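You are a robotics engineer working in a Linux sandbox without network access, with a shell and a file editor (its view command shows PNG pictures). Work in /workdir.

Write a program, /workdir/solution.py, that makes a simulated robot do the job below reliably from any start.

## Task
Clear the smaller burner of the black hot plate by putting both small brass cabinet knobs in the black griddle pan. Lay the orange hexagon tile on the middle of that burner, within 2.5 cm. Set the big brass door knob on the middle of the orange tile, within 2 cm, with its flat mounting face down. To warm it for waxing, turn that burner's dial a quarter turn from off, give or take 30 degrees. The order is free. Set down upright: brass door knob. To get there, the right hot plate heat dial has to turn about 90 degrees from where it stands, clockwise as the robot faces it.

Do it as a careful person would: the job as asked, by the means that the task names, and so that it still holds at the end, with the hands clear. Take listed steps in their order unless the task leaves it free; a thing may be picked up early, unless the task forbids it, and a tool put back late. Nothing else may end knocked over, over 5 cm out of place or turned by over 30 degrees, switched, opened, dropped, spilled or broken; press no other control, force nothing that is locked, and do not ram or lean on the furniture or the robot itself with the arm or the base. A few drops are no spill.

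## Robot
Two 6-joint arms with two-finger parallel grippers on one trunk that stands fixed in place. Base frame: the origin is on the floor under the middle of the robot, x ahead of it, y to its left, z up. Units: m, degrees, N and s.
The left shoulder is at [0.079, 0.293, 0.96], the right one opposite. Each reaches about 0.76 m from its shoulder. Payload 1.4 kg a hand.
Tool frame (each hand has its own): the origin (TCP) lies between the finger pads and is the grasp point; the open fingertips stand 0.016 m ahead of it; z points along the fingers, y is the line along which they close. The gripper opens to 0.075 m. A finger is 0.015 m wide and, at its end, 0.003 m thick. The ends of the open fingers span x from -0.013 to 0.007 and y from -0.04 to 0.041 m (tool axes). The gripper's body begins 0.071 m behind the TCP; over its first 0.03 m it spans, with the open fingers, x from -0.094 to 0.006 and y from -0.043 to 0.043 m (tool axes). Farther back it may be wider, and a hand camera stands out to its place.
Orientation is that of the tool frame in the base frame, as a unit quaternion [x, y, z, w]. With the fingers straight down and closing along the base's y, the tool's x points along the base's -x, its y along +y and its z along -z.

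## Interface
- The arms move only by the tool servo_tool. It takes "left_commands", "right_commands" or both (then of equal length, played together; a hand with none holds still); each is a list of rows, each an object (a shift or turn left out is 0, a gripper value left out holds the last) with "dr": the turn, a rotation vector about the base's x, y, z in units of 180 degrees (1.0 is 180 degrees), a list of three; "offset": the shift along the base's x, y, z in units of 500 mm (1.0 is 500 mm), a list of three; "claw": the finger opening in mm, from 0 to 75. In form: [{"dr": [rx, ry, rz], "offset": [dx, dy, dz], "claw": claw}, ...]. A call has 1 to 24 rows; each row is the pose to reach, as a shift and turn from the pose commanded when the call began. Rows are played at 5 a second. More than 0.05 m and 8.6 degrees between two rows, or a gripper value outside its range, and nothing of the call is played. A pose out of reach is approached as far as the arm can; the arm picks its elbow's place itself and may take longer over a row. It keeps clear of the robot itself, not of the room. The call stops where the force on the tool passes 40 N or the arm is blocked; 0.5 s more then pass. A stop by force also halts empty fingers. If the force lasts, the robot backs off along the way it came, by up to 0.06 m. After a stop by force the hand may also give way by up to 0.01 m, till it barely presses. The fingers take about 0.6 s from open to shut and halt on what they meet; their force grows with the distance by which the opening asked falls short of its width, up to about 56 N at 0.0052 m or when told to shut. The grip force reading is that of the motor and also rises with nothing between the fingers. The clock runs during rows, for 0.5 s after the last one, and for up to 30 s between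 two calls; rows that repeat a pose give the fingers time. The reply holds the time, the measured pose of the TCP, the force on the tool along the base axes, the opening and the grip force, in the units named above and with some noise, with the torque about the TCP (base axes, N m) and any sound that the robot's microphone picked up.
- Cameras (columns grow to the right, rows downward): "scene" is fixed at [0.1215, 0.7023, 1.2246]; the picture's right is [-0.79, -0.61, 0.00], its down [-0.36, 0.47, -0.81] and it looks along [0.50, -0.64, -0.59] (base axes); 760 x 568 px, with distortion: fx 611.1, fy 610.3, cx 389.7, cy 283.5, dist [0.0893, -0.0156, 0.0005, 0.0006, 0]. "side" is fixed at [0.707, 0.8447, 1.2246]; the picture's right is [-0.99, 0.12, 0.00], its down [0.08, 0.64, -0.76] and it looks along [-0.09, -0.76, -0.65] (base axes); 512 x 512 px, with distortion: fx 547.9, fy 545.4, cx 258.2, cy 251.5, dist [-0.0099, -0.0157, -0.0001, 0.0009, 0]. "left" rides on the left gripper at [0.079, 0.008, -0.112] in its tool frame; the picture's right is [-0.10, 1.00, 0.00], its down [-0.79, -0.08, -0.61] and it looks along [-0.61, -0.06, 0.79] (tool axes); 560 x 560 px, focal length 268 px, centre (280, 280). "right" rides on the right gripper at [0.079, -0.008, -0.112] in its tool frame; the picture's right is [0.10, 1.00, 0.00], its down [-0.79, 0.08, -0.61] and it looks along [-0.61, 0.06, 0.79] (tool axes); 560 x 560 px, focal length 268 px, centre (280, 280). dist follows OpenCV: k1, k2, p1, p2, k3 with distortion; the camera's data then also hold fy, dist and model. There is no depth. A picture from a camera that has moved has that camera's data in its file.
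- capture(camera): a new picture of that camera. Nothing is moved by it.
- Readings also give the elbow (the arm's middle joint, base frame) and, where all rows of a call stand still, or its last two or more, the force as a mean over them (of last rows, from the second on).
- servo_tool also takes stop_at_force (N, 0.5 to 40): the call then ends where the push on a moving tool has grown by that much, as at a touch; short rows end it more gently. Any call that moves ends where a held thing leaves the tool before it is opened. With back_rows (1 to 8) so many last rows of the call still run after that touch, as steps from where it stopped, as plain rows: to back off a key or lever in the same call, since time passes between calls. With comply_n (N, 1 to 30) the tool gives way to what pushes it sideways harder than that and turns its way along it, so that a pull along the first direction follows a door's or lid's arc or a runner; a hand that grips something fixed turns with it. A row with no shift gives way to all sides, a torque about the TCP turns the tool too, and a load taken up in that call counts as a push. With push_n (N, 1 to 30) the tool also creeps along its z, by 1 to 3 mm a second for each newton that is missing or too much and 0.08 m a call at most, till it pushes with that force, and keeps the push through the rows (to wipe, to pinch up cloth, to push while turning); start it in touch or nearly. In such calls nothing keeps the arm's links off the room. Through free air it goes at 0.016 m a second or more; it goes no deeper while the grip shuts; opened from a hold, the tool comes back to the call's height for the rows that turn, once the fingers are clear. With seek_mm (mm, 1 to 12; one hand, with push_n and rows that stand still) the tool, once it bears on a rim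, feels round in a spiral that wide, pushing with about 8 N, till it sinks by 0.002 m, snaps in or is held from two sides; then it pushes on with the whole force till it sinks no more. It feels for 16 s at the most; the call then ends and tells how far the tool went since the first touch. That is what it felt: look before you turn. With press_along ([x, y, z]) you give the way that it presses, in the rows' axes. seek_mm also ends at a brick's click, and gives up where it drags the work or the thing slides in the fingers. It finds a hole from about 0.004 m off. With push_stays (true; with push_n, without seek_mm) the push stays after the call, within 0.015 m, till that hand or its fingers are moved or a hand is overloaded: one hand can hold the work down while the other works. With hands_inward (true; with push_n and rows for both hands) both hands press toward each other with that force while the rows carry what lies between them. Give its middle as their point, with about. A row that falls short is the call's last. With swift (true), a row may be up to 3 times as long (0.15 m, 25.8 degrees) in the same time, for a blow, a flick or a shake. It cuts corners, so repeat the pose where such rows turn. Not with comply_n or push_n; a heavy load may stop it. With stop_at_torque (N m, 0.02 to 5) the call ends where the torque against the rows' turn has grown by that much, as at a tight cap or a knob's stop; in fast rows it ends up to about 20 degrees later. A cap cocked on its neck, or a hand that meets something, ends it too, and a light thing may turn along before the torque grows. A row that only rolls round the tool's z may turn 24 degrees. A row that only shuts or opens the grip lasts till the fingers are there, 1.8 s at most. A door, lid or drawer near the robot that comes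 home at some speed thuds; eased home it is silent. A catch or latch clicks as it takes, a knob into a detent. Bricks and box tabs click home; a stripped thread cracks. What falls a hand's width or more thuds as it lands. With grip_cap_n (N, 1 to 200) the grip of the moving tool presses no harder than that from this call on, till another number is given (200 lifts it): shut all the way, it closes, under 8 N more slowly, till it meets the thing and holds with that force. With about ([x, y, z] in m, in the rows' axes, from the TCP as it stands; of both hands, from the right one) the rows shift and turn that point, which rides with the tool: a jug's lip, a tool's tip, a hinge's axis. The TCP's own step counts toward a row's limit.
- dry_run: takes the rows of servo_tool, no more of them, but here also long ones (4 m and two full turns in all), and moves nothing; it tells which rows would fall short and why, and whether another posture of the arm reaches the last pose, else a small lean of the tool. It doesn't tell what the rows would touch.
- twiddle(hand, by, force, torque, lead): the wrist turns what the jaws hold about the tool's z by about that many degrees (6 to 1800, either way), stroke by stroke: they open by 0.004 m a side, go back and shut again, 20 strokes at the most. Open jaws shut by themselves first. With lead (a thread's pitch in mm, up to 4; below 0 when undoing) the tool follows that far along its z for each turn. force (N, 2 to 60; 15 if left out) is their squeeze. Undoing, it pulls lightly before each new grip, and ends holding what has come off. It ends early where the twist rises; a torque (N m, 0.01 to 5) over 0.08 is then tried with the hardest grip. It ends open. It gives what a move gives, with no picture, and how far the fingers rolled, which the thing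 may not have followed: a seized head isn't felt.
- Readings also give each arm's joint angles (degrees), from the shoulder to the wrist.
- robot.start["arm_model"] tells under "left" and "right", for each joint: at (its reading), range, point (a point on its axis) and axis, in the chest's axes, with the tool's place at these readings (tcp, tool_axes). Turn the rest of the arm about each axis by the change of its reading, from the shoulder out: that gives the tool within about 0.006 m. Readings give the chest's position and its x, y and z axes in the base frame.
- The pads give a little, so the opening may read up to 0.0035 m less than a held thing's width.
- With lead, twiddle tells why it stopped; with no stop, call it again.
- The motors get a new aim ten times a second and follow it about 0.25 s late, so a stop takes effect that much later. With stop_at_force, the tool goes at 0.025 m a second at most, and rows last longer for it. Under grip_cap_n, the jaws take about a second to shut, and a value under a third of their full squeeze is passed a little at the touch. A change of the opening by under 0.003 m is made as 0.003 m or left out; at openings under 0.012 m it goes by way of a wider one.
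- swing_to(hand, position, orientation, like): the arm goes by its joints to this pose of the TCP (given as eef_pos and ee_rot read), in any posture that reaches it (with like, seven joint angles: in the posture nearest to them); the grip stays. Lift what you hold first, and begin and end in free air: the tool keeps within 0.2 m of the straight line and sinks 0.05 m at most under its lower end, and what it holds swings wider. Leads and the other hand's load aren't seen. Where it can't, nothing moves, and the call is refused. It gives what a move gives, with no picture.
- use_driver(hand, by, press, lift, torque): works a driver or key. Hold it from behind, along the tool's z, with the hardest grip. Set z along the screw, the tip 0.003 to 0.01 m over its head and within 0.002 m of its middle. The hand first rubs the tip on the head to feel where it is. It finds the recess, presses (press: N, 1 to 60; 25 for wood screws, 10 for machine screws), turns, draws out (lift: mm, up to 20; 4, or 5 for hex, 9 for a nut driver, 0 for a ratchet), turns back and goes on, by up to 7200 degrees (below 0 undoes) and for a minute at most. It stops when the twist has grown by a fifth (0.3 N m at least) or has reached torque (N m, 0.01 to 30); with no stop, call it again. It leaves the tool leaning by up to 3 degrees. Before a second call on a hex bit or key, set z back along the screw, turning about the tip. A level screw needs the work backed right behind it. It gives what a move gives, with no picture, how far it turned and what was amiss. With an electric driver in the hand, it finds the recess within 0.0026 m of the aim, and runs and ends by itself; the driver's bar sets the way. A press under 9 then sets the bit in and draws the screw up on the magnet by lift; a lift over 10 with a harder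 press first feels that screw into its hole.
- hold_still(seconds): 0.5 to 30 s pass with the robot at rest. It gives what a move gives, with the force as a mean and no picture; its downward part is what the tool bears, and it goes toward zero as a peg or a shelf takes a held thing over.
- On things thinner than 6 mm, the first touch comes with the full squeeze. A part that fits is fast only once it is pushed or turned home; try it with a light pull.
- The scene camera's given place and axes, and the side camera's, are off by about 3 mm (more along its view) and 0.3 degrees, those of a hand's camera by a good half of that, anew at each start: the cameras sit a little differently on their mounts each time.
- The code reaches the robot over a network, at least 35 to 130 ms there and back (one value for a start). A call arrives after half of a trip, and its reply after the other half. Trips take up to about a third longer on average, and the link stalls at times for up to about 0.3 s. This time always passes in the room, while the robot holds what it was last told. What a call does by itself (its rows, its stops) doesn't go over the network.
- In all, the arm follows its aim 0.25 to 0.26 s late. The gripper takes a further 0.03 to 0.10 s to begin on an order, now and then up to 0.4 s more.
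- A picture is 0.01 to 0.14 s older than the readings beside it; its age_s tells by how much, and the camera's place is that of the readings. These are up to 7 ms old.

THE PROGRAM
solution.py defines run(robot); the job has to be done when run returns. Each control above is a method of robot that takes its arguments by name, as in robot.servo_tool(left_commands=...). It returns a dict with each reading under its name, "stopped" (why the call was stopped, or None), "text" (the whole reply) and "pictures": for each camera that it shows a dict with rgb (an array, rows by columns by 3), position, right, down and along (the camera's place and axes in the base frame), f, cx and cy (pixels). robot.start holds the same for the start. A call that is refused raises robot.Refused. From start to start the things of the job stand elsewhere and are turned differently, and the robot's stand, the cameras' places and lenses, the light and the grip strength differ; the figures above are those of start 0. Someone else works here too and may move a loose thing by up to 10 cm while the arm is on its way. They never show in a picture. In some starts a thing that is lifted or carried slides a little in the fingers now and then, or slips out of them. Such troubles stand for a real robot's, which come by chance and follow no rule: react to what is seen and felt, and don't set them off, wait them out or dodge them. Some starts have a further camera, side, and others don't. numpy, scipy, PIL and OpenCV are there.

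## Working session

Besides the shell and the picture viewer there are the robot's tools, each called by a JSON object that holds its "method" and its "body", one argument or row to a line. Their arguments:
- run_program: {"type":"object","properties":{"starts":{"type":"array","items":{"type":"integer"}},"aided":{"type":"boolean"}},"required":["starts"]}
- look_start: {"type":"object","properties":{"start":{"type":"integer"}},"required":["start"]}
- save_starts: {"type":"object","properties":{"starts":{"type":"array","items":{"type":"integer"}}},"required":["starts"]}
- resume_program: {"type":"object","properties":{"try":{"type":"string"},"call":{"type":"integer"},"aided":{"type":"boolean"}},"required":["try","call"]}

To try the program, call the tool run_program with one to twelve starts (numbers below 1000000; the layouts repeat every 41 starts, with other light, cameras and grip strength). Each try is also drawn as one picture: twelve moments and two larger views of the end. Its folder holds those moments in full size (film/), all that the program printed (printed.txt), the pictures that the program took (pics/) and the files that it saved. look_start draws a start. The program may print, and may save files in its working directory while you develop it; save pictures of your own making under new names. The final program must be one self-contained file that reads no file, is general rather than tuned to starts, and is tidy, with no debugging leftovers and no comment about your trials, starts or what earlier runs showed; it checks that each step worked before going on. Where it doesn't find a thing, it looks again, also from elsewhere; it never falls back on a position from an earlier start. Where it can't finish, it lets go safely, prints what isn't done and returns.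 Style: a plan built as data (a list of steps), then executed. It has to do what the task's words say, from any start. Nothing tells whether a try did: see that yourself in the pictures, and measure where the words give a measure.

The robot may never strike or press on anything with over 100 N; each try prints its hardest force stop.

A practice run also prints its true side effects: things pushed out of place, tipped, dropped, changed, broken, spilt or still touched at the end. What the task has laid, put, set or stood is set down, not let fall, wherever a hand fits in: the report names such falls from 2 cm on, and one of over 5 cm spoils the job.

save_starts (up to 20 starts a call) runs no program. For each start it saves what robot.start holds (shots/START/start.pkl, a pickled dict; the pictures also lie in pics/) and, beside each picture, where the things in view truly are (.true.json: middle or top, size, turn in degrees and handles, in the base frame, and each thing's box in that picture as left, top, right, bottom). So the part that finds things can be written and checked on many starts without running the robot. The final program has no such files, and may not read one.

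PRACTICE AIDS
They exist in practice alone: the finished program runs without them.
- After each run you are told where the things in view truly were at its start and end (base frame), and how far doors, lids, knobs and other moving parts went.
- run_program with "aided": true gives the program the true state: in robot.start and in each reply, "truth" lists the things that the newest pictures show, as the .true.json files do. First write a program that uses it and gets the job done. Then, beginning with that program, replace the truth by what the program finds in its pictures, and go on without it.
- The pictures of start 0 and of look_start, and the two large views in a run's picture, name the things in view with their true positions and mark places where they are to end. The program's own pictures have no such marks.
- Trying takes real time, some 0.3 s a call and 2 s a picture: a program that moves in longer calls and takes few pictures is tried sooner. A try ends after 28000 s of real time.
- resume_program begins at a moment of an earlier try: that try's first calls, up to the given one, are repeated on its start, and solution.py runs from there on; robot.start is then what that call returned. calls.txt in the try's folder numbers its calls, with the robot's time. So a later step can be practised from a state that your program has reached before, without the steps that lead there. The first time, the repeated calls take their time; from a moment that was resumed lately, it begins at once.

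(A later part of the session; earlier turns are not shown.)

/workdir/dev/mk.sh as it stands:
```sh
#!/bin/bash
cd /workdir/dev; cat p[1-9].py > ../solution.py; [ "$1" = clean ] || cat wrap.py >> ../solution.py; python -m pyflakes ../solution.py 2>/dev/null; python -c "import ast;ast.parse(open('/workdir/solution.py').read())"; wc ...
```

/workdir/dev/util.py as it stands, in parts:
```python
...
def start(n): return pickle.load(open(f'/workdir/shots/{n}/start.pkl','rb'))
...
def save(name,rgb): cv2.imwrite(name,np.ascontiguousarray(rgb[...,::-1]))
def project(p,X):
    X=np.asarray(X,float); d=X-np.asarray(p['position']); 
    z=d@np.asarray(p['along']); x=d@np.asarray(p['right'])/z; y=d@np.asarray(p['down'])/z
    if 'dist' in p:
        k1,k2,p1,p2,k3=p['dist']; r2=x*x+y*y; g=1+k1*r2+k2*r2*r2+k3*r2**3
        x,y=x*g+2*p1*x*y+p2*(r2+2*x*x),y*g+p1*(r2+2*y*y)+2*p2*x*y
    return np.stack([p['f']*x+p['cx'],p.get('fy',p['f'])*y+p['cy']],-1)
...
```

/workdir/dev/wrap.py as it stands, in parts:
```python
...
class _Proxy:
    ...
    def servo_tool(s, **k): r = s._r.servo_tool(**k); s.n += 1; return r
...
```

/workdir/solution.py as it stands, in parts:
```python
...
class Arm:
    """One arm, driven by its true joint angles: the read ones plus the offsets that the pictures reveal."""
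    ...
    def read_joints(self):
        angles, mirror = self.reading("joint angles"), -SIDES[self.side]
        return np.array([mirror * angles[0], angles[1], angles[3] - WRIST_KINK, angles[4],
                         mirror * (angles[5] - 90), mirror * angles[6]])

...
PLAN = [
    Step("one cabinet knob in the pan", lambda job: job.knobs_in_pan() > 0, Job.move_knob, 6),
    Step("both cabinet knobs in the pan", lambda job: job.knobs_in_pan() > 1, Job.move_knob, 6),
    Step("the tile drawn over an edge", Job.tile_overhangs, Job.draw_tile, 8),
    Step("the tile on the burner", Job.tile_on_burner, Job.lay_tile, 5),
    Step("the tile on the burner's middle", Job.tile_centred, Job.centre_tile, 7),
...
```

```bash
cd /workdir/dev && cat wrap.py ld.py util.py zoom.py
```

```text
# ---- dev logging
import time as _time
np.set_printoptions(precision=1, suppress=True, linewidth=220)
_T = {}
_NAMES = {"tile": "hexagon floor tile", "door knob": "brass door knob", "first cabinet knob": "cabinet knob", "second cabinet knob": "cabinet knob"}
class _Proxy:
    def __init__(s, r): s._r = r; s.start = r.start; s.Refused = r.Refused; s.n = 0; s.eat(r.start)
    def eat(s, reply):
        seen = {}
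        for t in reply.get('truth') or []: seen.setdefault(t['name'], []).append(t)
        for k, v in seen.items():
            if k in ('hexagon floor tile', 'brass door knob', 'cabinet knob', 'finish nail box', 'griddle pan', 'hot plate'):
                for t in v:
                    if not any(np.linalg.norm(np.subtract(t['centre'], o['centre'])) < .0025 for o in _T.get(k, [])):
                        print('      [%d] TRUE' % s.n, k, t['centre'], t.get('yaw'), t.get('tilt'))
            _T[k] = v if len(v) >= len(_T.get(k, [])) else v + [max(_T[k], key=lambda o: np.linalg.norm(np.subtract(o['centre'], v[0]['centre'])))]
    def capture(s, **k): r = s._r.capture(**k); s.n += 1; s.eat(r); return r
    def servo_tool(s, **k): r = s._r.servo_tool(**k); s.n += 1; return r
def _err(job, thing, middle=None):
    middle = thing.middle if middle is None else middle
    if middle is None: return 'LOST'
    if _NAMES[thing.name] not in _T: return str(job.site.local(middle) * 1e3)
    c = _T['right plate'][0]; R = turn(2, c['yaw'] + 90); loc = [(np.array(t['centre']) - [*c['top'][:2], .44]) @ R for t in _T[_NAMES[thing.name]]]
    e = job.site.local(middle) - loc
    return 'e' + str(e[np.linalg.norm(e, axis=1).argmin()] * 1e3)
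def _hook(cls, name, after):
    f = getattr(cls, name)
    def g(*a, **k):
        r = f(*a, **k); after(r, *a, **k); return r
    setattr(cls, name, g)
def _p(*a): print('   [%d]' % _P.n, *a)
def _desc(m):
    R = m.axes[-1]; return '%s c%.1f h%d p%d i%d' % (m.arm.side, m.cost, round(heading_of(R[:, 2])), round(-np.degrees(np.arcsin(R[2, 2]))), m.index)
_hook(Worker, 'observe', lambda r, j, v: _p('observe', [x.camera for x in v], ' '.join(t.name[:4] + ' ' + _err(j, t) for t in j.things)))
_hook(Worker, 'aim', lambda r, j, t, m: _p('aim', t.name, _err(j, t), 'shift', m.shift * 1e3, 'off', m.arm.offset))
_hook(Worker, 'travel', lambda r, j, m: _p('travel', _desc(m), 'err', (m.arm.pose()[0] - m.tcps[0]) * 1e3))
_hook(Worker, 'take', lambda r, j, a, t, *x: _p('took', t.name, r[0] * 1e3, 'w', a.opening(), 'err', (a.pose()[0] - a.goal()[0]) * 1e3))
def _held(r, j, a, t, h, v):
    tcp, tool = a.pose(); _p('held', h[0] * 1e3, '->', r[0] * 1e3, 'turn', spin_between(h[1], r[1]), 'before', _err(j, t, tcp + tool @ h[0]), 'after', _err(j, t, tcp + tool @ r[0]), 'w', a.opening())
_hook(Worker, 'check_hold', _held)
_hook(Arm, 'settle', lambda r, a, *x, **k: _p('settle', r * 1e3, 'sag', a.sag))
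_hook(Arm, 'grip', lambda r, a, *x, **k: _p('grip', x, a.opening(), 'err', (a.pose()[0] - a.goal()[0]) * 1e3, 'F', a.reading('contact_force')))
_hook(Site, 'survey', lambda r, s, *x: _p('survey', r, s.values[[0, 1, 2]] * 1e3, s.values[3].round(1), 'pan', s.local(s.pose('pan')[:3])[:2] * 1e3, 'corner', s.local(s.pose('counter')[:3])[:2] * 1e3, s.values[21:27], s.values[27:]))
def _upd(r, s, v):
    if r < .3: _p('weak update %.2f' % r)
    im = cv2.resize((255 * (v.rgb / 255.) ** .6 * (.6 + .4 * v.free[..., None])).astype(np.uint8), None, fx=1.5, fy=1.5, interpolation=cv2.INTER_CUBIC)
    P = s.tracer([v])(v, s.values[None])[0, :, :2]
    for u in P[v.sample(v.free, P) > 0]: cv2.circle(im, tuple(((u + .5) * 1.5).astype(int)), 1, (0, 255, 0), -1)
    cv2.imwrite('v%03d.jpg' % _P.n, im[::-1, ::-1, ::-1])
_hook(Site, 'update', _upd)
_rd = read_dial
def read_dial(*a):
    r = _rd(*a); t = _T.get('right hot plate heat dial'); _p('dial', np.array(r) * [1, 100], t and round(210 - t[0]['now'], 1)); return r
_run = run
def run(robot):
    global _P
    _P = _Proxy(robot); t0 = _time.process_time(); _run(_P); print('cpu', round(_time.process_time() - t0))
import glob,os
exec(''.join(open(f'/workdir/dev/p{k}.py').read() for k in range(1,10) if os.path.exists(f'/workdir/dev/p{k}.py')))
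from util import start,truth,frame,save
import time,sys
np.set_printoptions(precision=1,suppress=True,linewidth=220)
class Fake:
    def __init__(s,n,side=True):
        s.start=start(n)
        if not side: s.start['pictures'].pop('side',0)
    def capture(s,camera): return s.start
def show(site,v,k=1.0,extra=None):
    im=cv2.resize((255*(v.rgb/255.)**.6*(.6+.4*v.free[...,None])).astype(np.uint8),None,fx=k,fy=k,interpolation=cv2.INTER_CUBIC)
    P=site.tracer([v])(v,site.values[None])[0,:,:2]
    for u in P[v.sample(v.free,P)>0]: cv2.circle(im,tuple(((u+.5)*k).astype(int)),1,(0,255,0),-1)
    if extra is not None:
        for u in v.pixels(extra): cv2.circle(im,tuple(((u+.5)*k).astype(int)),1,(255,0,255),-1)
    return im[::-1,::-1] if v.camera in SIDES else im
def mont(ims,cols,h=400,name='c1.png'):
    ims=[cv2.resize(i,(int(i.shape[1]*h/i.shape[0]),h),interpolation=cv2.INTER_AREA) for i in ims]
    rows=[np.hstack(ims[i:i+cols]) for i in range(0,len(ims),cols)]; W=max(r.shape[1] for r in rows)
    save(name,np.vstack([np.pad(r,((0,0),(0,W-r.shape[1]),(0,0))) for r in rows]))
import pickle, json, glob, os
import numpy as np, cv2
def start(n): return pickle.load(open(f'/workdir/shots/{n}/start.pkl','rb'))
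def truth(n):
    out=[]
    for f in sorted(glob.glob(f'/workdir/shots/{n}/pics/*.true.json')):
        for t in json.load(open(f))['things']:
            c=t.get('centre',t.get('top'))
            if not any(o['name']==t['name'] and o.get('centre',o.get('top'))==c for o in out): out.append(t)
    return out
def save(name,rgb): cv2.imwrite(name,np.ascontiguousarray(rgb[...,::-1]))
def project(p,X):
    X=np.asarray(X,float); d=X-np.asarray(p['position']); 
    z=d@np.asarray(p['along']); x=d@np.asarray(p['right'])/z; y=d@np.asarray(p['down'])/z
    if 'dist' in p:
        k1,k2,p1,p2,k3=p['dist']; r2=x*x+y*y; g=1+k1*r2+k2*r2*r2+k3*r2**3
        x,y=x*g+2*p1*x*y+p2*(r2+2*x*x),y*g+p1*(r2+2*y*y)+2*p2*x*y
    return np.stack([p['f']*x+p['cx'],p.get('fy',p['f'])*y+p['cy']],-1)
def frame(n):
    hp=[t for t in truth(n) if t['name']=='right plate'][0]; a=np.radians(hp['yaw']+90)
    c=np.array([hp['top'][0],hp['top'][1],0]); return c,np.array([[np.cos(a),-np.sin(a),0],[np.sin(a),np.cos(a),0],[0,0,1]])
import sys,glob,json
from util import *
# zoom.py run x y z radius cols size patterns...
run=sys.argv[1]; P=np.array([float(v) for v in sys.argv[2:5]]); rad=float(sys.argv[5]); cols=int(sys.argv[6]); S=int(sys.argv[7]); o=[]
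for k in sys.argv[8:]:
  for f in sorted(glob.glob(f'/workdir/runs/{run}*/pics/{k}*.png')):
    import os
    j=f[:-4]+'.json'; p=json.load(open(j)); im=cv2.imread(f)
    u=project(p,P); r=rad*p['f']/((P-p['position'])@p['along']); Zm=S/(2*r); M=np.array([[Zm,0,-(u[0]-r)*Zm],[0,Zm,-(u[1]-r)*Zm]])
    im=cv2.warpAffine((255*(im/255.)**.65).astype(np.uint8),M,(S,S),flags=cv2.INTER_CUBIC)
    if 'dist' not in p: im=im[::-1,::-1].copy()
    cv2.putText(im,f.split('/')[-3][4:]+' '+os.path.basename(f)[:-4],(4,16),0,.55,(0,255,255),1); o.append(im)
while len(o)%cols: o.append(o[0]*0)
cv2.imwrite('c1.png',np.vstack([np.hstack(o[i:i+cols]) for i in range(0,len(o),cols)]))
```

```bash
cd /workdir/runs && ls 017_start28 017_start28/* | head -40; head -c 2500 017_start28/printed.txt; echo; head -20 017_start28/calls.txt | cut -c1-400
```

```text
017_start28/calls.txt
017_start28/film.png
017_start28/printed.txt
017_start28/solution.py
017_start28/v006.jpg
017_start28/v011.jpg
017_start28/v014.jpg
017_start28/v017.jpg
017_start28/v020.jpg
017_start28/v023.jpg
017_start28/v026.jpg

017_start28:
calls.txt
film
film.png
pics
printed.txt
solution.py
v006.jpg
v011.jpg
v014.jpg
v017.jpg
v020.jpg
v023.jpg
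v026.jpg

017_start28/film:
00_0s.png
01_16s.png
02_25s.png
03_37s.png
04_40s.png
05_45s.png
06_51s.png
07_58s.png
08_58s.png
09_64s.png
10_70s.png
11_71s.png
      [0] TRUE cabinet knob [0.438, -0.396, 0.527] 135.0 0
      [0] TRUE cabinet knob [0.495, -0.424, 0.527] 135.0 0
      [0] TRUE griddle pan [0.638, -0.331, 0.537] -75.0 0
      [0] TRUE hexagon floor tile [0.198, -0.509, 0.493] 135.0 0
      [0] TRUE brass door knob [0.252, -0.655, 0.472] 119.0 0
      [0] TRUE hot plate [0.548, -0.35, 0.477] -135.0 0
      [0] TRUE finish nail box [0.198, -0.509, 0.465] 135.0 0
   [0] survey True [ 466.4 -443.3  442.9] -45.0 pan [-20.1 239.8] corner [-239.9 -416.5] [-0.3 -0.4  0.1 -2.2  1.1  0.4] [-0.8 -1.7  1.  -1.3 -0.4  3. ]
   [1] travel right c0.0 h-38 p90 i232 err [-2.4  2.1 -0.2]
   [3] travel right c0.1 h-10 p90 i12 err [  10.1  -78.5 -270.8]
   [4] travel left c1.6 h-59 p70 i214 err [ 0.1  0.3 -0.2]
   [5] survey True [ 467.4 -444.7  444.7] -45.2 pan [-20.2 239.5] corner [-239.6 -419. ] [-0.1  0.  -0.2 -2.6  1.2  0.8] [-1.1 -2.   1.1 -1.3 -0.5  2.8]
   [5] observe ['left', 'right', 'scene', 'side'] tile e[-0.2 -2.1  0.5] door e[-1.1 -0.4  0. ] firs e[ 0.2 -0.1  0.5] seco e[ 0.5 -0.3  0.5]
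   [8] observe ['left', 'scene', 'side'] tile e[-0.2 -1.4  0.5] door e[-1.  -0.5  0. ] firs e[ 0.2 -0.2  0.5] seco e[0.9 0.7 0.5]
Next: one cabinet knob in the pan
   [10] travel left c0.1 h10 p90 i12 err [0.4 0.3 0. ]
Trouble: a move of the right arm was refused: row 1 steps farther than a row can; nothing moved
Trouble while letting go: a move of the right arm was refused: row 1 steps farther than a row can; nothing moved
   [13] observe ['right', 'scene', 'side'] tile e[ 0.2 -3.1  0.9] door e[ 0.1 -2.9  0. ] firs e[ 0.7 -1.9  0.5] seco e[ 0.6 -0.3  0.5]
Next: one cabinet knob in the pan
Trouble: a move of the right arm was refused: row 1 steps farther than a row can; nothing moved
Trouble while letting go: a move of the right arm was refused: row 1 steps farther than a row can; nothing moved
   [16] observe ['right', 'scene', 'side'] tile e[ 0.2 -3.3  1.2] door e[ 0.  -3.1  0. ] firs e[ 0.7 -1.4  0.5] seco e[ 0.3 -0.2  0.5]
Next: one cabinet knob in the pan
Trouble: a move of the right arm was refused: row 1 steps farther than a row can; nothing moved
Trouble while letting go: a move of the right arm was refused: row 1 steps farther than a row can; nothing moved
   [19] observe ['right', 'scene', 'side'] tile e[ 0.1 -3.4  1.5] door e[-0.  -3.2  0. ] firs e[ 0.6 -1.5  0.5] seco e[ 0.2 -0.3  0.5]
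Next: one cabinet knob in the pan
Trouble: a move of the right arm was refused: row 1 steps farther than a row can; nothing move
1 10.6 s servo_tool
2 10.7 s capture
3 12.8 s servo_tool
4 16.1 s servo_tool
5 16.2 s capture
6 24.9 s capture
7 25.0 s capture
8 25.2 s capture
9 36.7 s servo_tool
10 39.2 s servo_tool
11 39.5 s capture
12 39.6 s capture
13 39.8 s capture
14 45.3 s capture
15 45.5 s capture
16 45.6 s capture
17 51.5 s capture
18 51.7 s capture
19 51.8 s capture
20 57.9 s capture
```

```bash
cd /workdir/runs && head -c 3000 017_start3/printed.txt; echo ------; grep -n "" 017_start12/printed.txt | cut -c1-220 | sed -n 1,110p
```

```text
      [0] TRUE cabinet knob [0.59, 0.13, 0.527] 180.0 0
      [0] TRUE cabinet knob [0.65, 0.15, 0.527] 180.0 0
      [0] TRUE griddle pan [0.686, 0.317, 0.537] -30.0 0
      [0] TRUE hexagon floor tile [0.5, -0.12, 0.493] 180.0 0
      [0] TRUE brass door knob [0.599, -0.178, 0.472] -8.0 0
      [0] TRUE hot plate [0.635, 0.24, 0.477] -90.0 0
      [0] TRUE finish nail box [0.5, -0.12, 0.465] 180.0 0
   [0] survey True [637.9 115.4 441. ] -0.0 pan [-19.8 239.5] corner [-239.7 -413.7] [ 1.8  0.4 -0.3  1.8  2.2 -3.6] [-0.8  0.7 -0.3  1.2 -0.7  2.3]
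   [1] travel right c0.0 h28 p90 i232 err [ 0.7  0.1 -0.1]
   [4] travel right c0.1 h-10 p90 i12 err [ 0.8 -0.9  1.4]
   [5] travel left c0.0 h-14 p90 i232 err [ 0.4 -0.3 -0.6]
   [6] survey True [636.5 113.6 441.3] 0.1 pan [-19.7 239.8] corner [-239.9 -414. ] [ 1.6  0.1  0.2  1.6  2.2 -3.9] [ 1.3 -2.3 -0.6  2.3 -5.3  3.6]
   [6] observe ['left', 'right', 'scene', 'side'] tile e[0.3 1.9 0.5] door e[0.7 3.  0. ] firs e[0.  0.4 0.5] seco e[0.4 0.  0.5]
   [9] observe ['left', 'scene', 'side'] tile e[-0.2  1.   0.4] door e[0.7 0.1 0. ] firs e[ 1.  -0.   0.5] seco e[0.9 0.2 0.5]
Next: one cabinet knob in the pan
   [10] travel left c0.0 h-18 p56 i0 err [-5.   3.7 -3.5]
   [11] aim second cabinet knob e[1.  0.5 0.8] shift [-0.9  0.6 -1.1] off [ 1.5  0.6 -0.2  1.9  2.4 -4.3]
   [13] aim second cabinet knob e[1.  0.5 0.8] shift [-1.   0.2 -1.7] off [ 1.6  0.5 -0.3  1.9  2.4 -4.3]
   [18] settle [0.6 0.2 0.9] sag [ 0.  -0.   0.2 -0.5  0.2 -0. ]
   [19] grip (0,) 0.027 err [ 0.8 -0.6 -0.9] F [1.2, 0.4, -0.3]
   [20] took second cabinet knob [-0.1  0.   8.4] w 0.027 err [-1.3  0.7 -2.3]
   [21] travel left c0.0 h2 p56 i0 err [-0.9  1.2  1.1]
      [22] TRUE cabinet knob [0.624, 0.316, 0.561] -157.0 0
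   [22] held [-0.1  0.   8.4] -> [-2.4 -0.   7.8] turn [-0. -5. -0.] before e[-4.4  2.3 -2.6] after e[-2.9  2.4 -0.9] w 0.0269
   [25] settle [-1.4 -0.1  0. ] sag [-0.1  0.   0.1 -0.1  0.1 -0.2]
   [27] grip (0.05,) 0.0498 err [-1.2  0.6 -0.6] F [-5.6, -1.1, 4.0]
      [30] TRUE cabinet knob [0.622, 0.318, 0.532] -156.0 0
   [32] observe ['left', 'scene', 'side'] tile e[-0.8  0.6  1.1] door e[-0.4  0.2  0. ] firs e[-0.1  0.6  0.5] seco e[-0.8  1.  -0. ]
Next: both cabinet knobs in the pan
   [33] travel left c0.1 h-14 p48 i0 err [-0.9 -0.2  1.8]
   [34] aim first cabinet knob e[-0.1  0.9  0.6] shift [-0.3  0.  -0.4] off [ 1.3  0.6 -0.3  1.9  2.5 -4.2]
   [36] aim first cabinet knob e[-0.1  0.8  0.6] shift [0. 0. 0.] off [ 1.4  0.6 -0.4  2.   2.5 -4.3]
   [37] settle [-0.7  0.9 -0.1] sag [ 0.  -0.1 -0.2  0.3  0.1 -0.1]
   [38] grip (0,) 0.0275 err [ 1.  -1.   0.3] F [-2.4, 1.1, 2.5]
   [39] took first cabinet knob [1.1 0.  8.7] w 0.0275 err [-2.3  0.5 -1.9]
   [40] travel left c0.0 h6 p48 i0 err [-0.8  2.5  0.3]
      [41] TRUE cabinet knob [0.587, 0.353, 0.558] -156.0 0
   [41] weak update 0.24
   [41] held [1.1 0.  8.7] -> [1.6 0.  8.7] turn [-0.  0. -0.] before e[-1.7  3.  -1.2] after e[-2.1  2.9 -1.6] w 0.027
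   [------
1:      [0] TRUE cabinet knob [0.54, 0.18, 0.527] -180.0 0
2:      [0] TRUE cabinet knob [0.6, 0.2, 0.527] -180.0 0
3:      [0] TRUE griddle pan [0.636, 0.367, 0.537] -30.0 0
4:      [0] TRUE hexagon floor tile [0.45, -0.07, 0.493] 180.0 0
5:      [0] TRUE brass door knob [0.565, -0.063, 0.472] 58.0 0
6:      [0] TRUE finish nail box [0.45, -0.07, 0.465] 180.0 0
7:      [0] TRUE hot plate [0.585, 0.29, 0.477] -90.0 0
8:   [0] survey True [593.  162.3 442. ] 0.0 pan [-19.9 239.6] corner [-239.6 -416.5] [ 0.2  0.2 -1.3  1.3  1.1 -0.8] [-0.7 -1.   0.6  0.2 -1.3 -3.2]
9:   [1] travel right c0.0 h35 p90 i232 err [ 0.5  0.6 -0.8]
10:   [4] travel right c0.1 h-10 p90 i12 err [ 2.4 -1.   1.9]
11:   [5] travel left c0.0 h-10 p90 i232 err [ 1.7 -2.3  0.8]
12:   [6] survey True [591.2 164.5 443.3] 0.1 pan [-19.9 239.7] corner [-239.  -414.8] [ 0.3 -0.4 -0.7  1.3  0.9 -0.7] [-0.6 -0.  -0.9  1.  -1.6 -2.9]
13:   [6] observe ['left', 'right', 'scene', 'side'] tile e[-0.2  0.9  0.5] door e[-0.6  2.2  0. ] firs e[ 0.4 -0.5  0.5] seco e[-0.2 -0.7  0.5]
14:   [9] observe ['left', 'scene', 'side'] tile e[-0.5  0.8  0.6] door e[-0.9  0.7  0. ] firs e[ 0.6 -0.1  0.5] seco e[-0.  -0.3  0.5]
15:Next: one cabinet knob in the pan
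16:   [10] travel left c0.0 h-14 p56 i0 err [-3.   1.7 -1.2]
17:   [11] aim first cabinet knob e[ 0.6 -0.4  1. ] shift [-0.4  1.5 -0.9] off [ 0.7 -0.6 -0.2  1.9  1.  -0.1]
18:   [13] aim first cabinet knob e[ 0.7 -0.5  1.3] shift [ 0.  2. -1.] off [ 0.8 -0.8 -0.1  2.   1.1 -0. ]
19:   [14] settle [-0.5 -0.9  0.1] sag [ 0.1 -0.1  0.2 -0.3  0.2 -0. ]
20:   [15] grip (0,) 0.0274 err [ 0.6 -0.3 -0.1] F [-1.7, 0.7, 2.9]
21:   [16] took first cabinet knob [0.  0.  9.3] w 0.0274 err [-1.   0.2 -0.8]
22:   [17] travel left c0.0 h8 p56 i0 err [-1.9  2.1 -0. ]
23:      [18] TRUE cabinet knob [0.57, 0.366, 0.558] -157.0 1
24:   [18] weak update 0.30
25:   [18] held [0.  0.  9.3] -> [-1.3 -0.   9.2] turn [-0. -8. -0.] before e[-1.9  1.4 -1.7] after e[-0.9  1.5 -0.9] w 0.0274
26:   [20] settle [ 0.  -0.7 -0. ] sag [-0.1  0.1  0.  -0.5  0.  -0.1]
27:   [22] grip (0.05,) 0.0503 err [ 0.9  0.1 -0.1] F [0.4, 0.3, -0.2]
28:      [25] TRUE cabinet knob [0.571, 0.369, 0.532] -156.0 0
29:   [27] observe ['left', 'scene', 'side'] tile e[-0.3 -0.4  1.7] door e[-0.2 -0.7  0. ] firs e[ 0.8  1.  -0. ] seco e[-0.5  0.3  0.5]
30:Next: both cabinet knobs in the pan
31:   [28] travel left c0.0 h-10 p56 i0 err [-1.2 -1.3  3.4]
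32:   [29] aim second cabinet knob e[-0.7  0.4  0.5] shift [0.5 0.9 0.3] off [ 0.7 -0.6  0.1  1.5  1.1 -0.2]
33:   [31] aim second cabinet knob e[-0.7  0.3  0.6] shift [ 0.2  1.  -0.1] off [ 0.8 -0.6  0.1  1.5  1.2 -0. ]
34:   [33] settle [-0.9  0.3 -0. ] sag [ 0.1  0.2 -0.3  0.1  0.  -0.1]
35:   [34] grip (0,) 0.0281 err [-0.1 -0.1 -0.3] F [-3.8, 1.2, 5.1]
36:   [35] took second cabinet knob [-1.1 -0.   9.2] w 0.0281 err [-1.6  0.7 -3.4]
37:   [36] travel left c0.0 h12 p56 i0 err [-2.4  0.2 -1.6]
38:      [37] TRUE cabinet knob [0.535, 0.4, 0.557] -153.0 2
39:   [37] weak update 0.07
40:   [37] held [-1.1 -0.   9.2] -> [-1.4 -0.   9.7] turn [-0. -2. -0.] before e[-2.2  7.1 -1.2] after e[-1.7  7.2 -1.4] w 0.0278
41:   [39] settle [-0.4  0.5 -0.2] sag [-0.  -0.  -0.1 -0.3 -0.  -0.1]
42:   [41] grip (0.05,) 0.0496 err [ 0.4 -0.1  1.4] F [-0.4, -0.1, 0.6]
43:      [44] TRUE cabinet knob [0.537, 0.399, 0.532] -153.0 0
44:   [44] weak update 0.25
45:   [46] observe ['left', 'scene', 'side'] tile e[-0.2 -0.3  1.9] door e[-1.6  0.8  0. ] firs e[-0.4  8.  -0. ] seco e[-1.   7.6 -0. ]
46:Next: the tile drawn over an edge
47:   [47] travel left c0.1 h10 p90 i12 err [ 0.3 -0.2  2.1]
48:   [49] travel right c0.0 h0 p70 i56 err [-3.1  0.1 -2.6]
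49:   [50] aim tile e[-0.4 -0.5  1.9] shift [4.5 0.2 2.1] off [-0.9  0.1 -1.   1.  -1.7 -3.7]
50:   [52] settle [-0.2 -1.   0.4] sag [-0.2  0.  -0.1  0.1 -0.1 -0.1]
51:      [57] TRUE hexagon floor tile [0.432, -0.072, 0.493] -178.0 0
52:   [59] observe ['right', 'scene', 'side'] tile e[2.2 0.5 1.9] door e[-0.2 -0.4  0. ] firs e[ 0.5  0.8 -0. ] seco e[ 0.5 -0.1 -0. ]
53:Next: the tile drawn over an edge
54:   [60] travel right c0.0 h0 p70 i56 err [-1.1 -1.8 -0.5]
55:   [61] aim tile e[2.1 0.6 1.8] shift [1.4 0.  0.6] off [-0.8  0.2 -0.8  0.9 -1.6 -3.9]
56:   [63] settle [-1.  -0.6 -0.4] sag [-0.1 -0.3  0.4 -0.1 -0.1  0.2]
57:      [68] TRUE hexagon floor tile [0.425, -0.072, 0.493] -173.0 0
58:   [70] observe ['right', 'scene', 'side'] tile e[2.  0.7 1.9] door e[-0.8 -0.7  0. ] firs e[ 1.   0.4 -0. ] seco e[ 0.5 -0.4 -0. ]
59:Next: the tile on the burner
60:   [72] travel right c0.6 h0 p18 i168 err [ 3.1  0.5 31.3]
61:   [73] weak update 0.24
62:   [73] aim tile e[2.3 1.  2.1] shift [-3.1  4.3 -0.8] off [-1.  -0.1 -0.6  0.6 -1.  -4. ]
63:Trouble: the right hand did not get to its place
64:Trouble while letting go: a move of the right arm was refused: row 1 steps farther than a row can; nothing moved
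65:   [77] observe ['right', 'scene', 'side'] tile e[-0.4  1.6  2.3] door e[-0.8  1.2  0. ] firs e[ 0.9  0.4 -0. ] seco e[ 0.8 -0.5 -0. ]
66:Next: the tile on the burner
67:   [78] travel right c0.0 h0 p18 i168 err [ 4.2 -7.7 27.2]
68:   [79] aim tile e[-0.1  1.5  2.4] shift [-0.9  2.8  0.8] off [-1.1 -0.2 -0.3  0.4 -1.3 -4.5]
69:Trouble: the right hand did not get to its place
70:Trouble while letting go: a move of the right arm was refused: row 1 steps farther than a row can; nothing moved
71:   [83] observe ['right', 'scene', 'side'] tile e[0.1 1.  2.5] door e[-0.8  1.3  0. ] firs e[ 1.   0.4 -0. ] seco e[ 0.4  0.  -0. ]
72:Next: the tile on the burner
73:   [84] travel right c0.0 h0 p18 i168 err [ 4.  -7.7 26.8]
74:   [85] aim tile e[0.2 1.  2.6] shift [-1.2  2.7  0.4] off [-1.1 -0.2 -0.1  0.2 -1.4 -4.6]
75:Trouble: the right hand did not get to its place
76:   [87] grip (0.075,) 0.0751 err [ 55.2 107.4 172. ] F [0.5, -0.8, -2.1]
77:   [90] observe ['right', 'scene', 'side'] tile e[0.  0.8 2.8] door e[-0.9  0.2  0. ] firs e[ 1.2  0.4 -0. ] seco e[ 0.5 -0.  -0. ]
78:Next: the tile on the burner
79:   [91] travel right c0.0 h0 p18 i168 err [ 39.2 111.9 107.8]
80:Trouble: the tile is no longer where it was
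81:   [93] grip (0.075,) 0.0751 err [ 39.9  98.  104.9] F [-0.5, 2.1, -0.2]
82:   [96] observe ['right', 'scene', 'side'] tile e[0.2 0.5 2.9] door e[ 0.3 -0.4  0. ] firs e[ 0.6  0.3 -0. ] seco e[ 0.5 -0.2 -0. ]
83:Next: the tile on the burner
84:   [97] travel right c0.0 h0 p18 i168 err [ 39.2  97.8 104.9]
85:Trouble: the tile is no longer where it was
86:   [99] grip (0.075,) 0.0751 err [ 43.1  91.1 103.9] F [0.2, 0.6, -0.5]
87:   [102] observe ['right', 'scene', 'side'] tile e[0.3 0.2 3.2] door e[-0.1 -0.7  0. ] firs e[ 0.6  0.5 -0. ] seco e[ 0.4  0.  -0. ]
88:   [104] travel right c0.1 h-10 p90 i12 err [ 148.6  333.8 -265.2]
89:   [106] observe ['scene', 'side'] tile e[0.3 0.2 3.2] door e[-1.1  0.3  0. ] firs e[ 0.6  0.  -0. ] seco e[ 0.4  0.  -0. ]
90:Not done: the tile on the burner; the tile on the burner's middle; the door knob upright on the tile's middle; the dial a quarter turn from off
91:cpu 36
```

View /workdir/runs/017_start28/film.png

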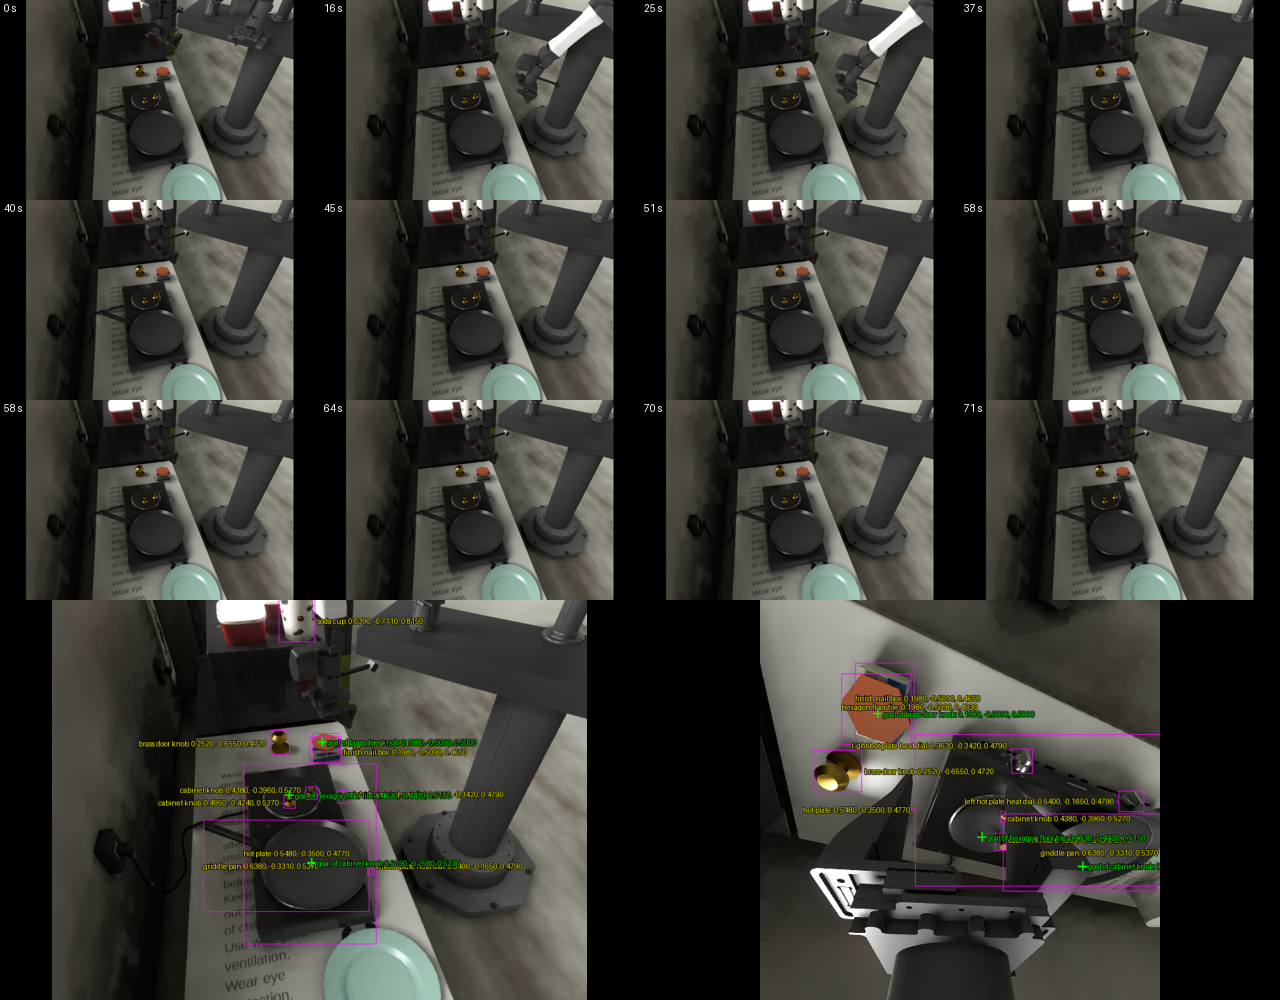

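```bash
cd /workdir/runs && ls 017_start28/pics | head; cat 017_start28/pics/$(ls 017_start28/pics | grep json | head -1) | head -c 1500; echo; python - <<'E'
import pickle
s=pickle.load(open('/workdir/shots/28/start.pkl','rb'))
print(s.keys()); print(s['text'][:3000])
print(s['arm_model']['right'])
E
```

```text
000_left.json
000_left.png
000_right.json
000_right.png
000_scene.json
000_scene.png
000_side.json
000_side.png
003_right.json
003_right.png
{"position": [0.1893, -0.0398, 0.9661], "right": [0.1009, 0.9948, -0.01], "down": [0.7875, -0.0737, 0.6119], "along": [0.608, -0.0696, -0.7909], "f": 267.8, "cx": 280.0, "cy": 280.0, "age_s": 0.033}
dict_keys(['stopped', 'text', 'clock', 'left_eef_pos', 'left_ee_rot', 'left_contact_force', 'left_torque', 'left_gripper_width', 'left_grip_force', 'left_joint angles', 'left_elbow', 'right_eef_pos', 'right_ee_rot', 'right_contact_force', 'right_torque', 'right_gripper_width', 'right_grip_force', 'right_joint angles', 'right_elbow', 'chest position', 'chest axes', 'pictures', 'arm_model'])
clock: 0.0
left_eef_pos: [0.2677, -0.0487, 0.8533]
left_ee_rot: [0.002, 1.0, -0.004, -0.001]
left_contact_force: [0.3, 0.1, 0.2]
left_torque: [0.01, -0.01, 0.0]
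left_gripper_width: 0.0751
left_grip_force: 0.1
left_joint angles: [54.0, 39.2, 0.0, 80.9, 59.5, 89.6, 53.9]
left_elbow: [0.17, 0.1492, 1.165]
right_eef_pos: [0.3493, -0.368, 0.8085]
right_ee_rot: [-0.005, 1.0, 0.004, 0.001]
right_contact_force: [0.0, 0.3, 0.3]
right_torque: [0.01, -0.03, 0.0]
right_gripper_width: 0.0751
right_grip_force: 0.0
right_joint angles: [-11.6, 26.1, 0.0, 113.7, 40.2, 89.6, -12.3]
right_elbow: [0.193, -0.3268, 1.197]
chest position: [-0.0001, -0.0, 0.9601]
chest axes: [[1.0, 0.0, 0.0], [0.0, 1.0, 0.0], [0.0, 0.0, 1.0]]
{'at': [-11.64, 26.11, 0.0, 113.69, 40.2, 89.59, -12.28], 'range': [[-148.0, 173.0], [-88.0, 118.0], [0.0, 0.0], [2.0, 175.0], [-88.0, 88.0], [2.0, 178.0], [-118.0, 118.0]], 'point': [[0.06, -0.3, -0.0409], [0.0796, -0.304, 0.0], [0.0796, -0.304, 0.0], [0.1934, -0.3275, 0.2371], [0.3931, -0.3686, 0.0886], [0.4318, -0.3766, 0.0146], [0.3932, -0.3684, -0.0207]], 'axis': [[0.0, 0.0, 1.0], [0.2018, 0.9794, 0.0], [0.0, 0.0, 0.0], [0.2018, 0.9794, 0.0], [0.2018, 0.9794, 0.0], [-0.9794, 0.2018, 0.0002], [0.0013, 0.0071, -1.0]], 'slides': [False, False, False, False, False, False, False], 'tcp': [0.3493, -0.368, -0.1517], 'tool_axes': [[-0.9999, -0.011, -0.0013], [-0.0111, 0.9999, 0.0071], [0.0013, 0.0071, -1.0]]}
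```

```bash
cd /workdir/dev && python - <<'E'
s=open('wrap.py').read()
s=s.replace("""    def servo_tool(s, **k): r = s._r.servo_tool(**k); s.n += 1; return r""",
"""    def servo_tool(s, **k):
        r = s._r.servo_tool(**k); s.n += 1
        odd = [l for l in r['text'].splitlines() if not l.startswith(('clock', 'left_', 'right_', 'chest'))]
        if odd:
            side = 'left' if 'left_commands' in k else 'right'
            print('      [%d] TEXT' % s.n, ' | '.join(odd)[:400], r[side + '_joint angles'], r[side + '_eef_pos'])
        return r
    def __getattr__(s, name):
        f = getattr(s._r, name)
        def g(**k):
            r = f(**k); s.n += 1; print('      [%d] %s' % (s.n, name), ' | '.join(l for l in r['text'].splitlines() if not l.startswith(('clock', 'left_', 'right_', 'chest')))[:400]); return r
        return g""")
open('wrap.py','w').write(s)
E
./mk.sh; cat >> ../solution.py <<'E'
PLAN[:] = PLAN[:0]
_f = Arm.follow
def _follow(a, path, *x, **k):
    print('follow', a.side, a.read_joints(), '->', np.array(path)[-1] - a.offset, len(path))
    if len(path) > 20: print(np.array(path)[::4] - a.offset)
    _f(a, path, *x, **k); print('   got', a.read_joints())
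Arm.follow = _follow
E
```

```text
1608 ../solution.py
```

{"method": "run_program", "body": {
  "starts": [28],
  "aided": true
}}

```text
start 28: the program ran to its end; ended at 33 s after 12 calls; force stops 0; side effects: none; picture: runs/018_start28/film.png
truly, at the start (base frame, m): cabinet knob middle [0.438, -0.396, 0.527], turned 135.0 degrees; griddle pan middle [0.638, -0.331, 0.537], turned -75.0 degrees; cabinet knob middle [0.495, -0.424, 0.527], turned 135.0 degrees; hexagon floor tile middle [0.198, -0.509, 0.493], turned 135.0 degrees; right plate top [0.463, -0.442, 0.515], turned -135.0 degrees; brass door knob middle [0.252, -0.655, 0.472], turned 119.0 degrees; right hot plate heat dial middle [0.363, -0.342, 0.479], turned to 210.0 degrees (shut 210.0, open 0.0); hot plate middle [0.548, -0.35, 0.477], turned -135.0 degrees; finish nail box middle [0.198, -0.509, 0.465], turned 135.0 degrees; left hot plate heat dial middle [0.54, -0.165, 0.479], turned to 210.0 degrees (shut 210.0, open 0.0)
truly, at the end (base frame, m): cabinet knob middle [0.438, -0.396, 0.527], turned 135.0 degrees; griddle pan middle [0.638, -0.331, 0.537], turned -75.0 degrees; cabinet knob middle [0.495, -0.424, 0.527], turned 135.0 degrees; hexagon floor tile middle [0.198, -0.509, 0.493], turned 135.0 degrees; right plate top [0.463, -0.442, 0.515], turned -135.0 degrees; brass door knob middle [0.252, -0.655, 0.472], turned 119.0 degrees; right hot plate heat dial middle [0.363, -0.342, 0.479], turned to 210.0 degrees (shut 210.0, open 0.0); finish nail box middle [0.198, -0.509, 0.465], turned 135.0 degrees; hot plate middle [0.548, -0.35, 0.477], turned -135.0 degrees; soda cup middle [0.039, -0.711, 0.815], turned 135.0 degrees; left hot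 plate heat dial middle [0.54, -0.165, 0.479], turned to 210.0 degrees (shut 210.0, open 0.0)
truly, parts that move: right hot plate heat dial turns from 210 (shut) to 0 (open) degrees: 210 at the start, 210 to 210 on the way, 210 at the end; left hot plate heat dial turns from 210 (shut) to 0 (open) degrees: 210 at the start, 210 to 210 on the way, 210 at the end
XT right joints allow a turn about the tool's z of: [10.0, -80.0] [-37.4, 69.9, 0.0, 140.3, -27.6, 90.3, -3.1] [0.1706, -0.3886, 0.5705]
   got [-37.4  69.9 126.5 -27.6   0.3  -3.1]
   [1] travel right c0.0 h-38 p90 i232 err [-1.9  2.3 -0.2]
follow right [-37.4  69.9 126.5 -27.6   0.3  -3.1] -> [ -9.2  -6.3 107.   67.3   0.4  -3. ] 20
      [3] TEXT right hand out of reach, approached as far as the arm can: row 7 (row 7: the arm would meet the robot's body; short by 0.015 m and 1.0 degrees) | right joints allow a turn about the tool's z of: [130.0, 0.0] [-28.7, 45.4, 0.0, 134.2, 1.9, 90.5, -2.8] [0.2511, -0.4088, 0.6618]
   got [-28.7  45.4 120.4   1.9   0.5  -2.8]
   [3] travel right c0.1 h-10 p90 i12 err [  10.4  -78.4 -270.8]
follow left [-54.   39.2  67.1  59.5   0.4 -53.9] -> [-58.5  89.4  37.   22.4  -1.1  -0.4] 14
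      [4] TEXT left joints allow a turn about the tool's z of: [120.0, -120.0] [58.5, 89.5, 0.0, 50.5, 22.8, 91.2, 0.6] [0.3321, -0.1389, 0.5705]
   got [-58.5  89.5  36.7  22.8  -1.2  -0.6]
   [4] travel left c1.6 h-59 p70 i214 err [-0.   0.6 -0.1]
   [5] survey True [ 467.  -444.8  445. ] -45.2 pan [-20.2 239.6] corner [-239.7 -419.2] [-0.1 -0.   0.  -2.8  1.3  0.8] [-1.1 -2.1  1.1 -1.2 -0.5  2.8]
   [5] observe ['left', 'right', 'scene', 'side'] tile e[-0.1 -1.9  0.5] door e[-0.7 -0.7  0. ] firs e[ 0.6 -0.   0.5] seco e[ 0.5 -0.3  0.5]
   [8] observe ['left', 'scene', 'side'] tile e[-0.4 -1.6  0.6] door e[-1.  -0.4  0. ] firs e[ 0.5 -0.1  0.5] seco e[ 0.9 -0.1  0.5]
follow left [-58.5  89.5  36.7  22.8  -1.2  -0.6] -> [ 10.1  -8.  108.   68.9  -1.2  -0.8] 34
[[-57.5  87.9  38.1  23.1  -1.1  -0.4]
 [-49.   75.9  46.9  28.8  -1.1  -0.5]
 [-40.6  63.9  55.6  34.5  -1.1  -0.5]
 [-32.2  51.9  64.3  40.2  -1.2  -0.6]
 [-23.7  39.9  73.1  46.   -1.2  -0.6]
 [-15.3  28.   81.8  51.7  -1.2  -0.6]
 [ -6.8  16.   90.5  57.4  -1.2  -0.7]
 [  1.6   4.   99.3  63.1  -1.2  -0.7]
 [  9.4  -7.  107.3  68.4  -1.2  -0.8]]
      [9] TEXT left joints allow a turn about the tool's z of: [120.0, -120.0] [9.0, 18.6, 0.0, 102.4, 55.7, 91.3, 0.6] [0.3716, 0.2542, 0.8935]
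      [10] TEXT left joints allow a turn about the tool's z of: [130.0, -120.0] [-10.2, -8.5, 0.0, 121.9, 68.5, 91.3, 0.7] [0.2342, 0.3344, 0.9399]
   got [ 10.2  -8.5 108.1  68.5  -1.3  -0.7]
   [10] travel left c0.1 h10 p90 i12 err [0.7 0.6 0.3]
   [12] observe ['scene', 'side'] tile e[-1.1 -0.9  0.6] door e[-1.  -0.4  0. ] firs e[ 0.2 -0.5  0.5] seco e[ 0.1 -0.1  0.5]
The job is done.
cpu 15
```

```bash
cd /workdir/dev && cat > b1.py <<'E'
from util import *
ims=[]
for n in range(60):
    s=start(n)
    for c in ('scene','side'):
        if c in s['pictures']:
            p=s['pictures'][c]; P=np.array([[0.1,0,0.88],[0.1,-.3,.88],[0.1,.3,.88],[0,0,.4]]); u=project(p,P); z=(P-p['position'])@p['along']
            h,w=p['rgb'].shape[:2]; ok=((u>0)&(u<[w,h])).all(1)&(z>0)
            if ok.sum()>=3: print(n,c,ok,np.round(p['position'],2))
E
python b1.py
```

```text
1 scene [ True  True  True  True] [ 0.35 -0.85  1.31]
1 side [ True False  True  True] [ 1.11 -0.07  1.23]
2 scene [ True False  True  True] [0.88 0.78 1.15]
2 side [ True False  True  True] [ 0.78 -0.62  1.34]
3 scene [ True False  True  True] [0.83 0.74 1.41]
3 side [ True False  True  True] [ 1.04 -0.29  1.41]
5 scene [ True  True False  True] [0.51 0.97 1.63]
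6 scene [ True False  True  True] [ 0.71 -0.75  1.27]
8 scene [ True  True False  True] [ 0.82 -0.61  1.4 ]
9 side [ True False  True  True] [ 0.58 -0.5   1.38]
10 scene [ True False  True  True] [0.84 0.54 1.46]
10 side [ True False  True  True] [ 0.66 -0.51  1.46]
11 scene [ True False  True  True] [0.84 1.02 1.54]
12 scene [ True False  True  True] [ 0.68 -0.36  1.42]
13 side [ True  True  True  True] [0.1  1.46 1.64]
14 scene [ True False  True  True] [0.94 0.71 1.32]
14 side [ True False  True  True] [ 0.95 -0.51  1.32]
15 side [ True False  True  True] [ 0.77 -0.55  1.35]
16 side [ True False  True  True] [ 0.72 -0.68  1.27]
17 side [ True False  True  True] [ 0.73 -0.47  1.47]
18 scene [ True  True False  True] [0.51 1.07 1.46]
18 side [ True False  True  True] [ 1.03 -0.86  1.52]
19 scene [ True False  True  True] [0.86 0.56 1.45]
19 side [ True False  True  True] [ 0.92 -0.35  1.45]
20 side [ True False  True  True] [ 1.05 -0.55  1.22]
22 scene [ True False  True  True] [-0.14  0.92  1.34]
22 side [ True False  True  True] [0.87 0.57 1.39]
24 scene [ True False  True  True] [ 0.87 -0.25  1.45]
28 scene [ True  True False  True] [1.06 0.07 1.3 ]
28 side [ True  True False  True] [ 0.31 -1.16  1.74]
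29 side [ True False  True  True] [ 0.9  -0.56  1.32]
31 scene [ True  True False  True] [0.73 0.92 1.56]
31 side [ True False  True  True] [ 1.   -0.58  1.32]
32 scene [ True False  True  True] [ 0.68 -0.64  1.32]
33 side [ True  True  True  True] [-0.03  1.38  1.54]
34 scene [ True  True  True  True] [ 0.63 -0.57  1.36]
35 side [ True False  True  True] [ 0.81 -0.72  1.23]
37 side [ True  True  True  True] [0.92 0.96 2.05]
39 scene [ True False  True  True] [0.83 0.84 1.34]
39 side [ True False  True  True] [ 0.77 -0.43  1.34]
40 scene [ True False  True  True] [0.98 0.67 1.22]
40 side [ True False  True  True] [ 1.   -0.69  1.69]
42 scene [ True False  True  True] [1.24 0.1  1.14]
42 side [ True False  True  True] [ 0.75 -0.21  1.42]
43 side [ True False  True  True] [ 0.68 -0.54  1.44]
44 scene [ True  True  True  True] [-0.13  1.38  1.65]
45 side [ True False  True  True] [ 0.74 -0.67  1.28]
46 side [ True False  True  True] [ 0.97 -0.71  1.63]
47 scene [ True False  True  True] [0.93 0.46 1.42]
47 side [ True False  True  True] [ 0.7  -0.7   1.32]
48 side [ True False  True  True] [ 0.85 -0.65  1.22]
50 side [ True  True  True  True] [0.98 1.41 1.74]
51 scene [ True False  True  True] [0.72 0.72 1.36]
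52 side [ True  True  True  True] [0.56 1.56 1.5 ]
53 side [ True False  True  True] [ 1.   -0.43  1.2 ]
56 scene [ True  True  True  True] [0.12 1.06 1.41]
56 side [ True False  True  True] [ 0.84 -0.63  1.22]
57 scene [ True False  True  True] [0.76 0.6  1.4 ]
57 side [ True False  True  True] [ 0.78 -0.53  1.4 ]
58 side [ True False  True  True] [ 0.77 -0.55  1.39]
```

```bash
cd /workdir/dev && cat > b2.py <<'E'
from util import *
import sys
x0,x1,hy,z0,z1,R=[float(v) for v in sys.argv[1:7]]
ims=[]
for n,c in [(1,'scene'),(13,'side'),(34,'scene'),(37,'side'),(44,'scene'),(28,'scene')]:
    p=start(n)['pictures'][c]; im=(255*(p['rgb'][...,:3]/255.)**.6).astype(np.uint8).copy()
    def line(a,b,col=(0,255,0)):
        u=project(p,np.linspace(a,b,30)); cv2.polylines(im,[np.int32(u*16)],False,col,1,cv2.LINE_AA,4)
    for x in (x0,x1):
        for z in (z0,z1): line([x,-hy,z],[x,hy,z])
        for y in (-hy,hy): line([x,y,z0],[x,y,z1])
    for y in (-hy,hy):
        for z in (z0,z1): line([x0,y,z],[x1,y,z])
    for z in (0.2,.4,.6):
        a=np.linspace(0,6.29,40); u=project(p,np.c_[R*np.cos(a),R*np.sin(a),0*a+z]); cv2.polylines(im,[np.int32(u*16)],False,(255,0,255),1,cv2.LINE_AA,4)
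    im=cv2.resize(im,None,fx=520/im.shape[0],fy=520/im.shape[0]); im=np.pad(im,((0,0),(0,max(0,700-im.shape[1])),(0,0)))[:520,:700]; ims.append(im)
save('c1.png',np.vstack([np.hstack(ims[:2]),np.hstack(ims[2:4]),np.hstack(ims[4:])]))
E
python b2.py -0.06 0.12 0.37 0.78 0.84 0.06
```

```text
(no output)
```

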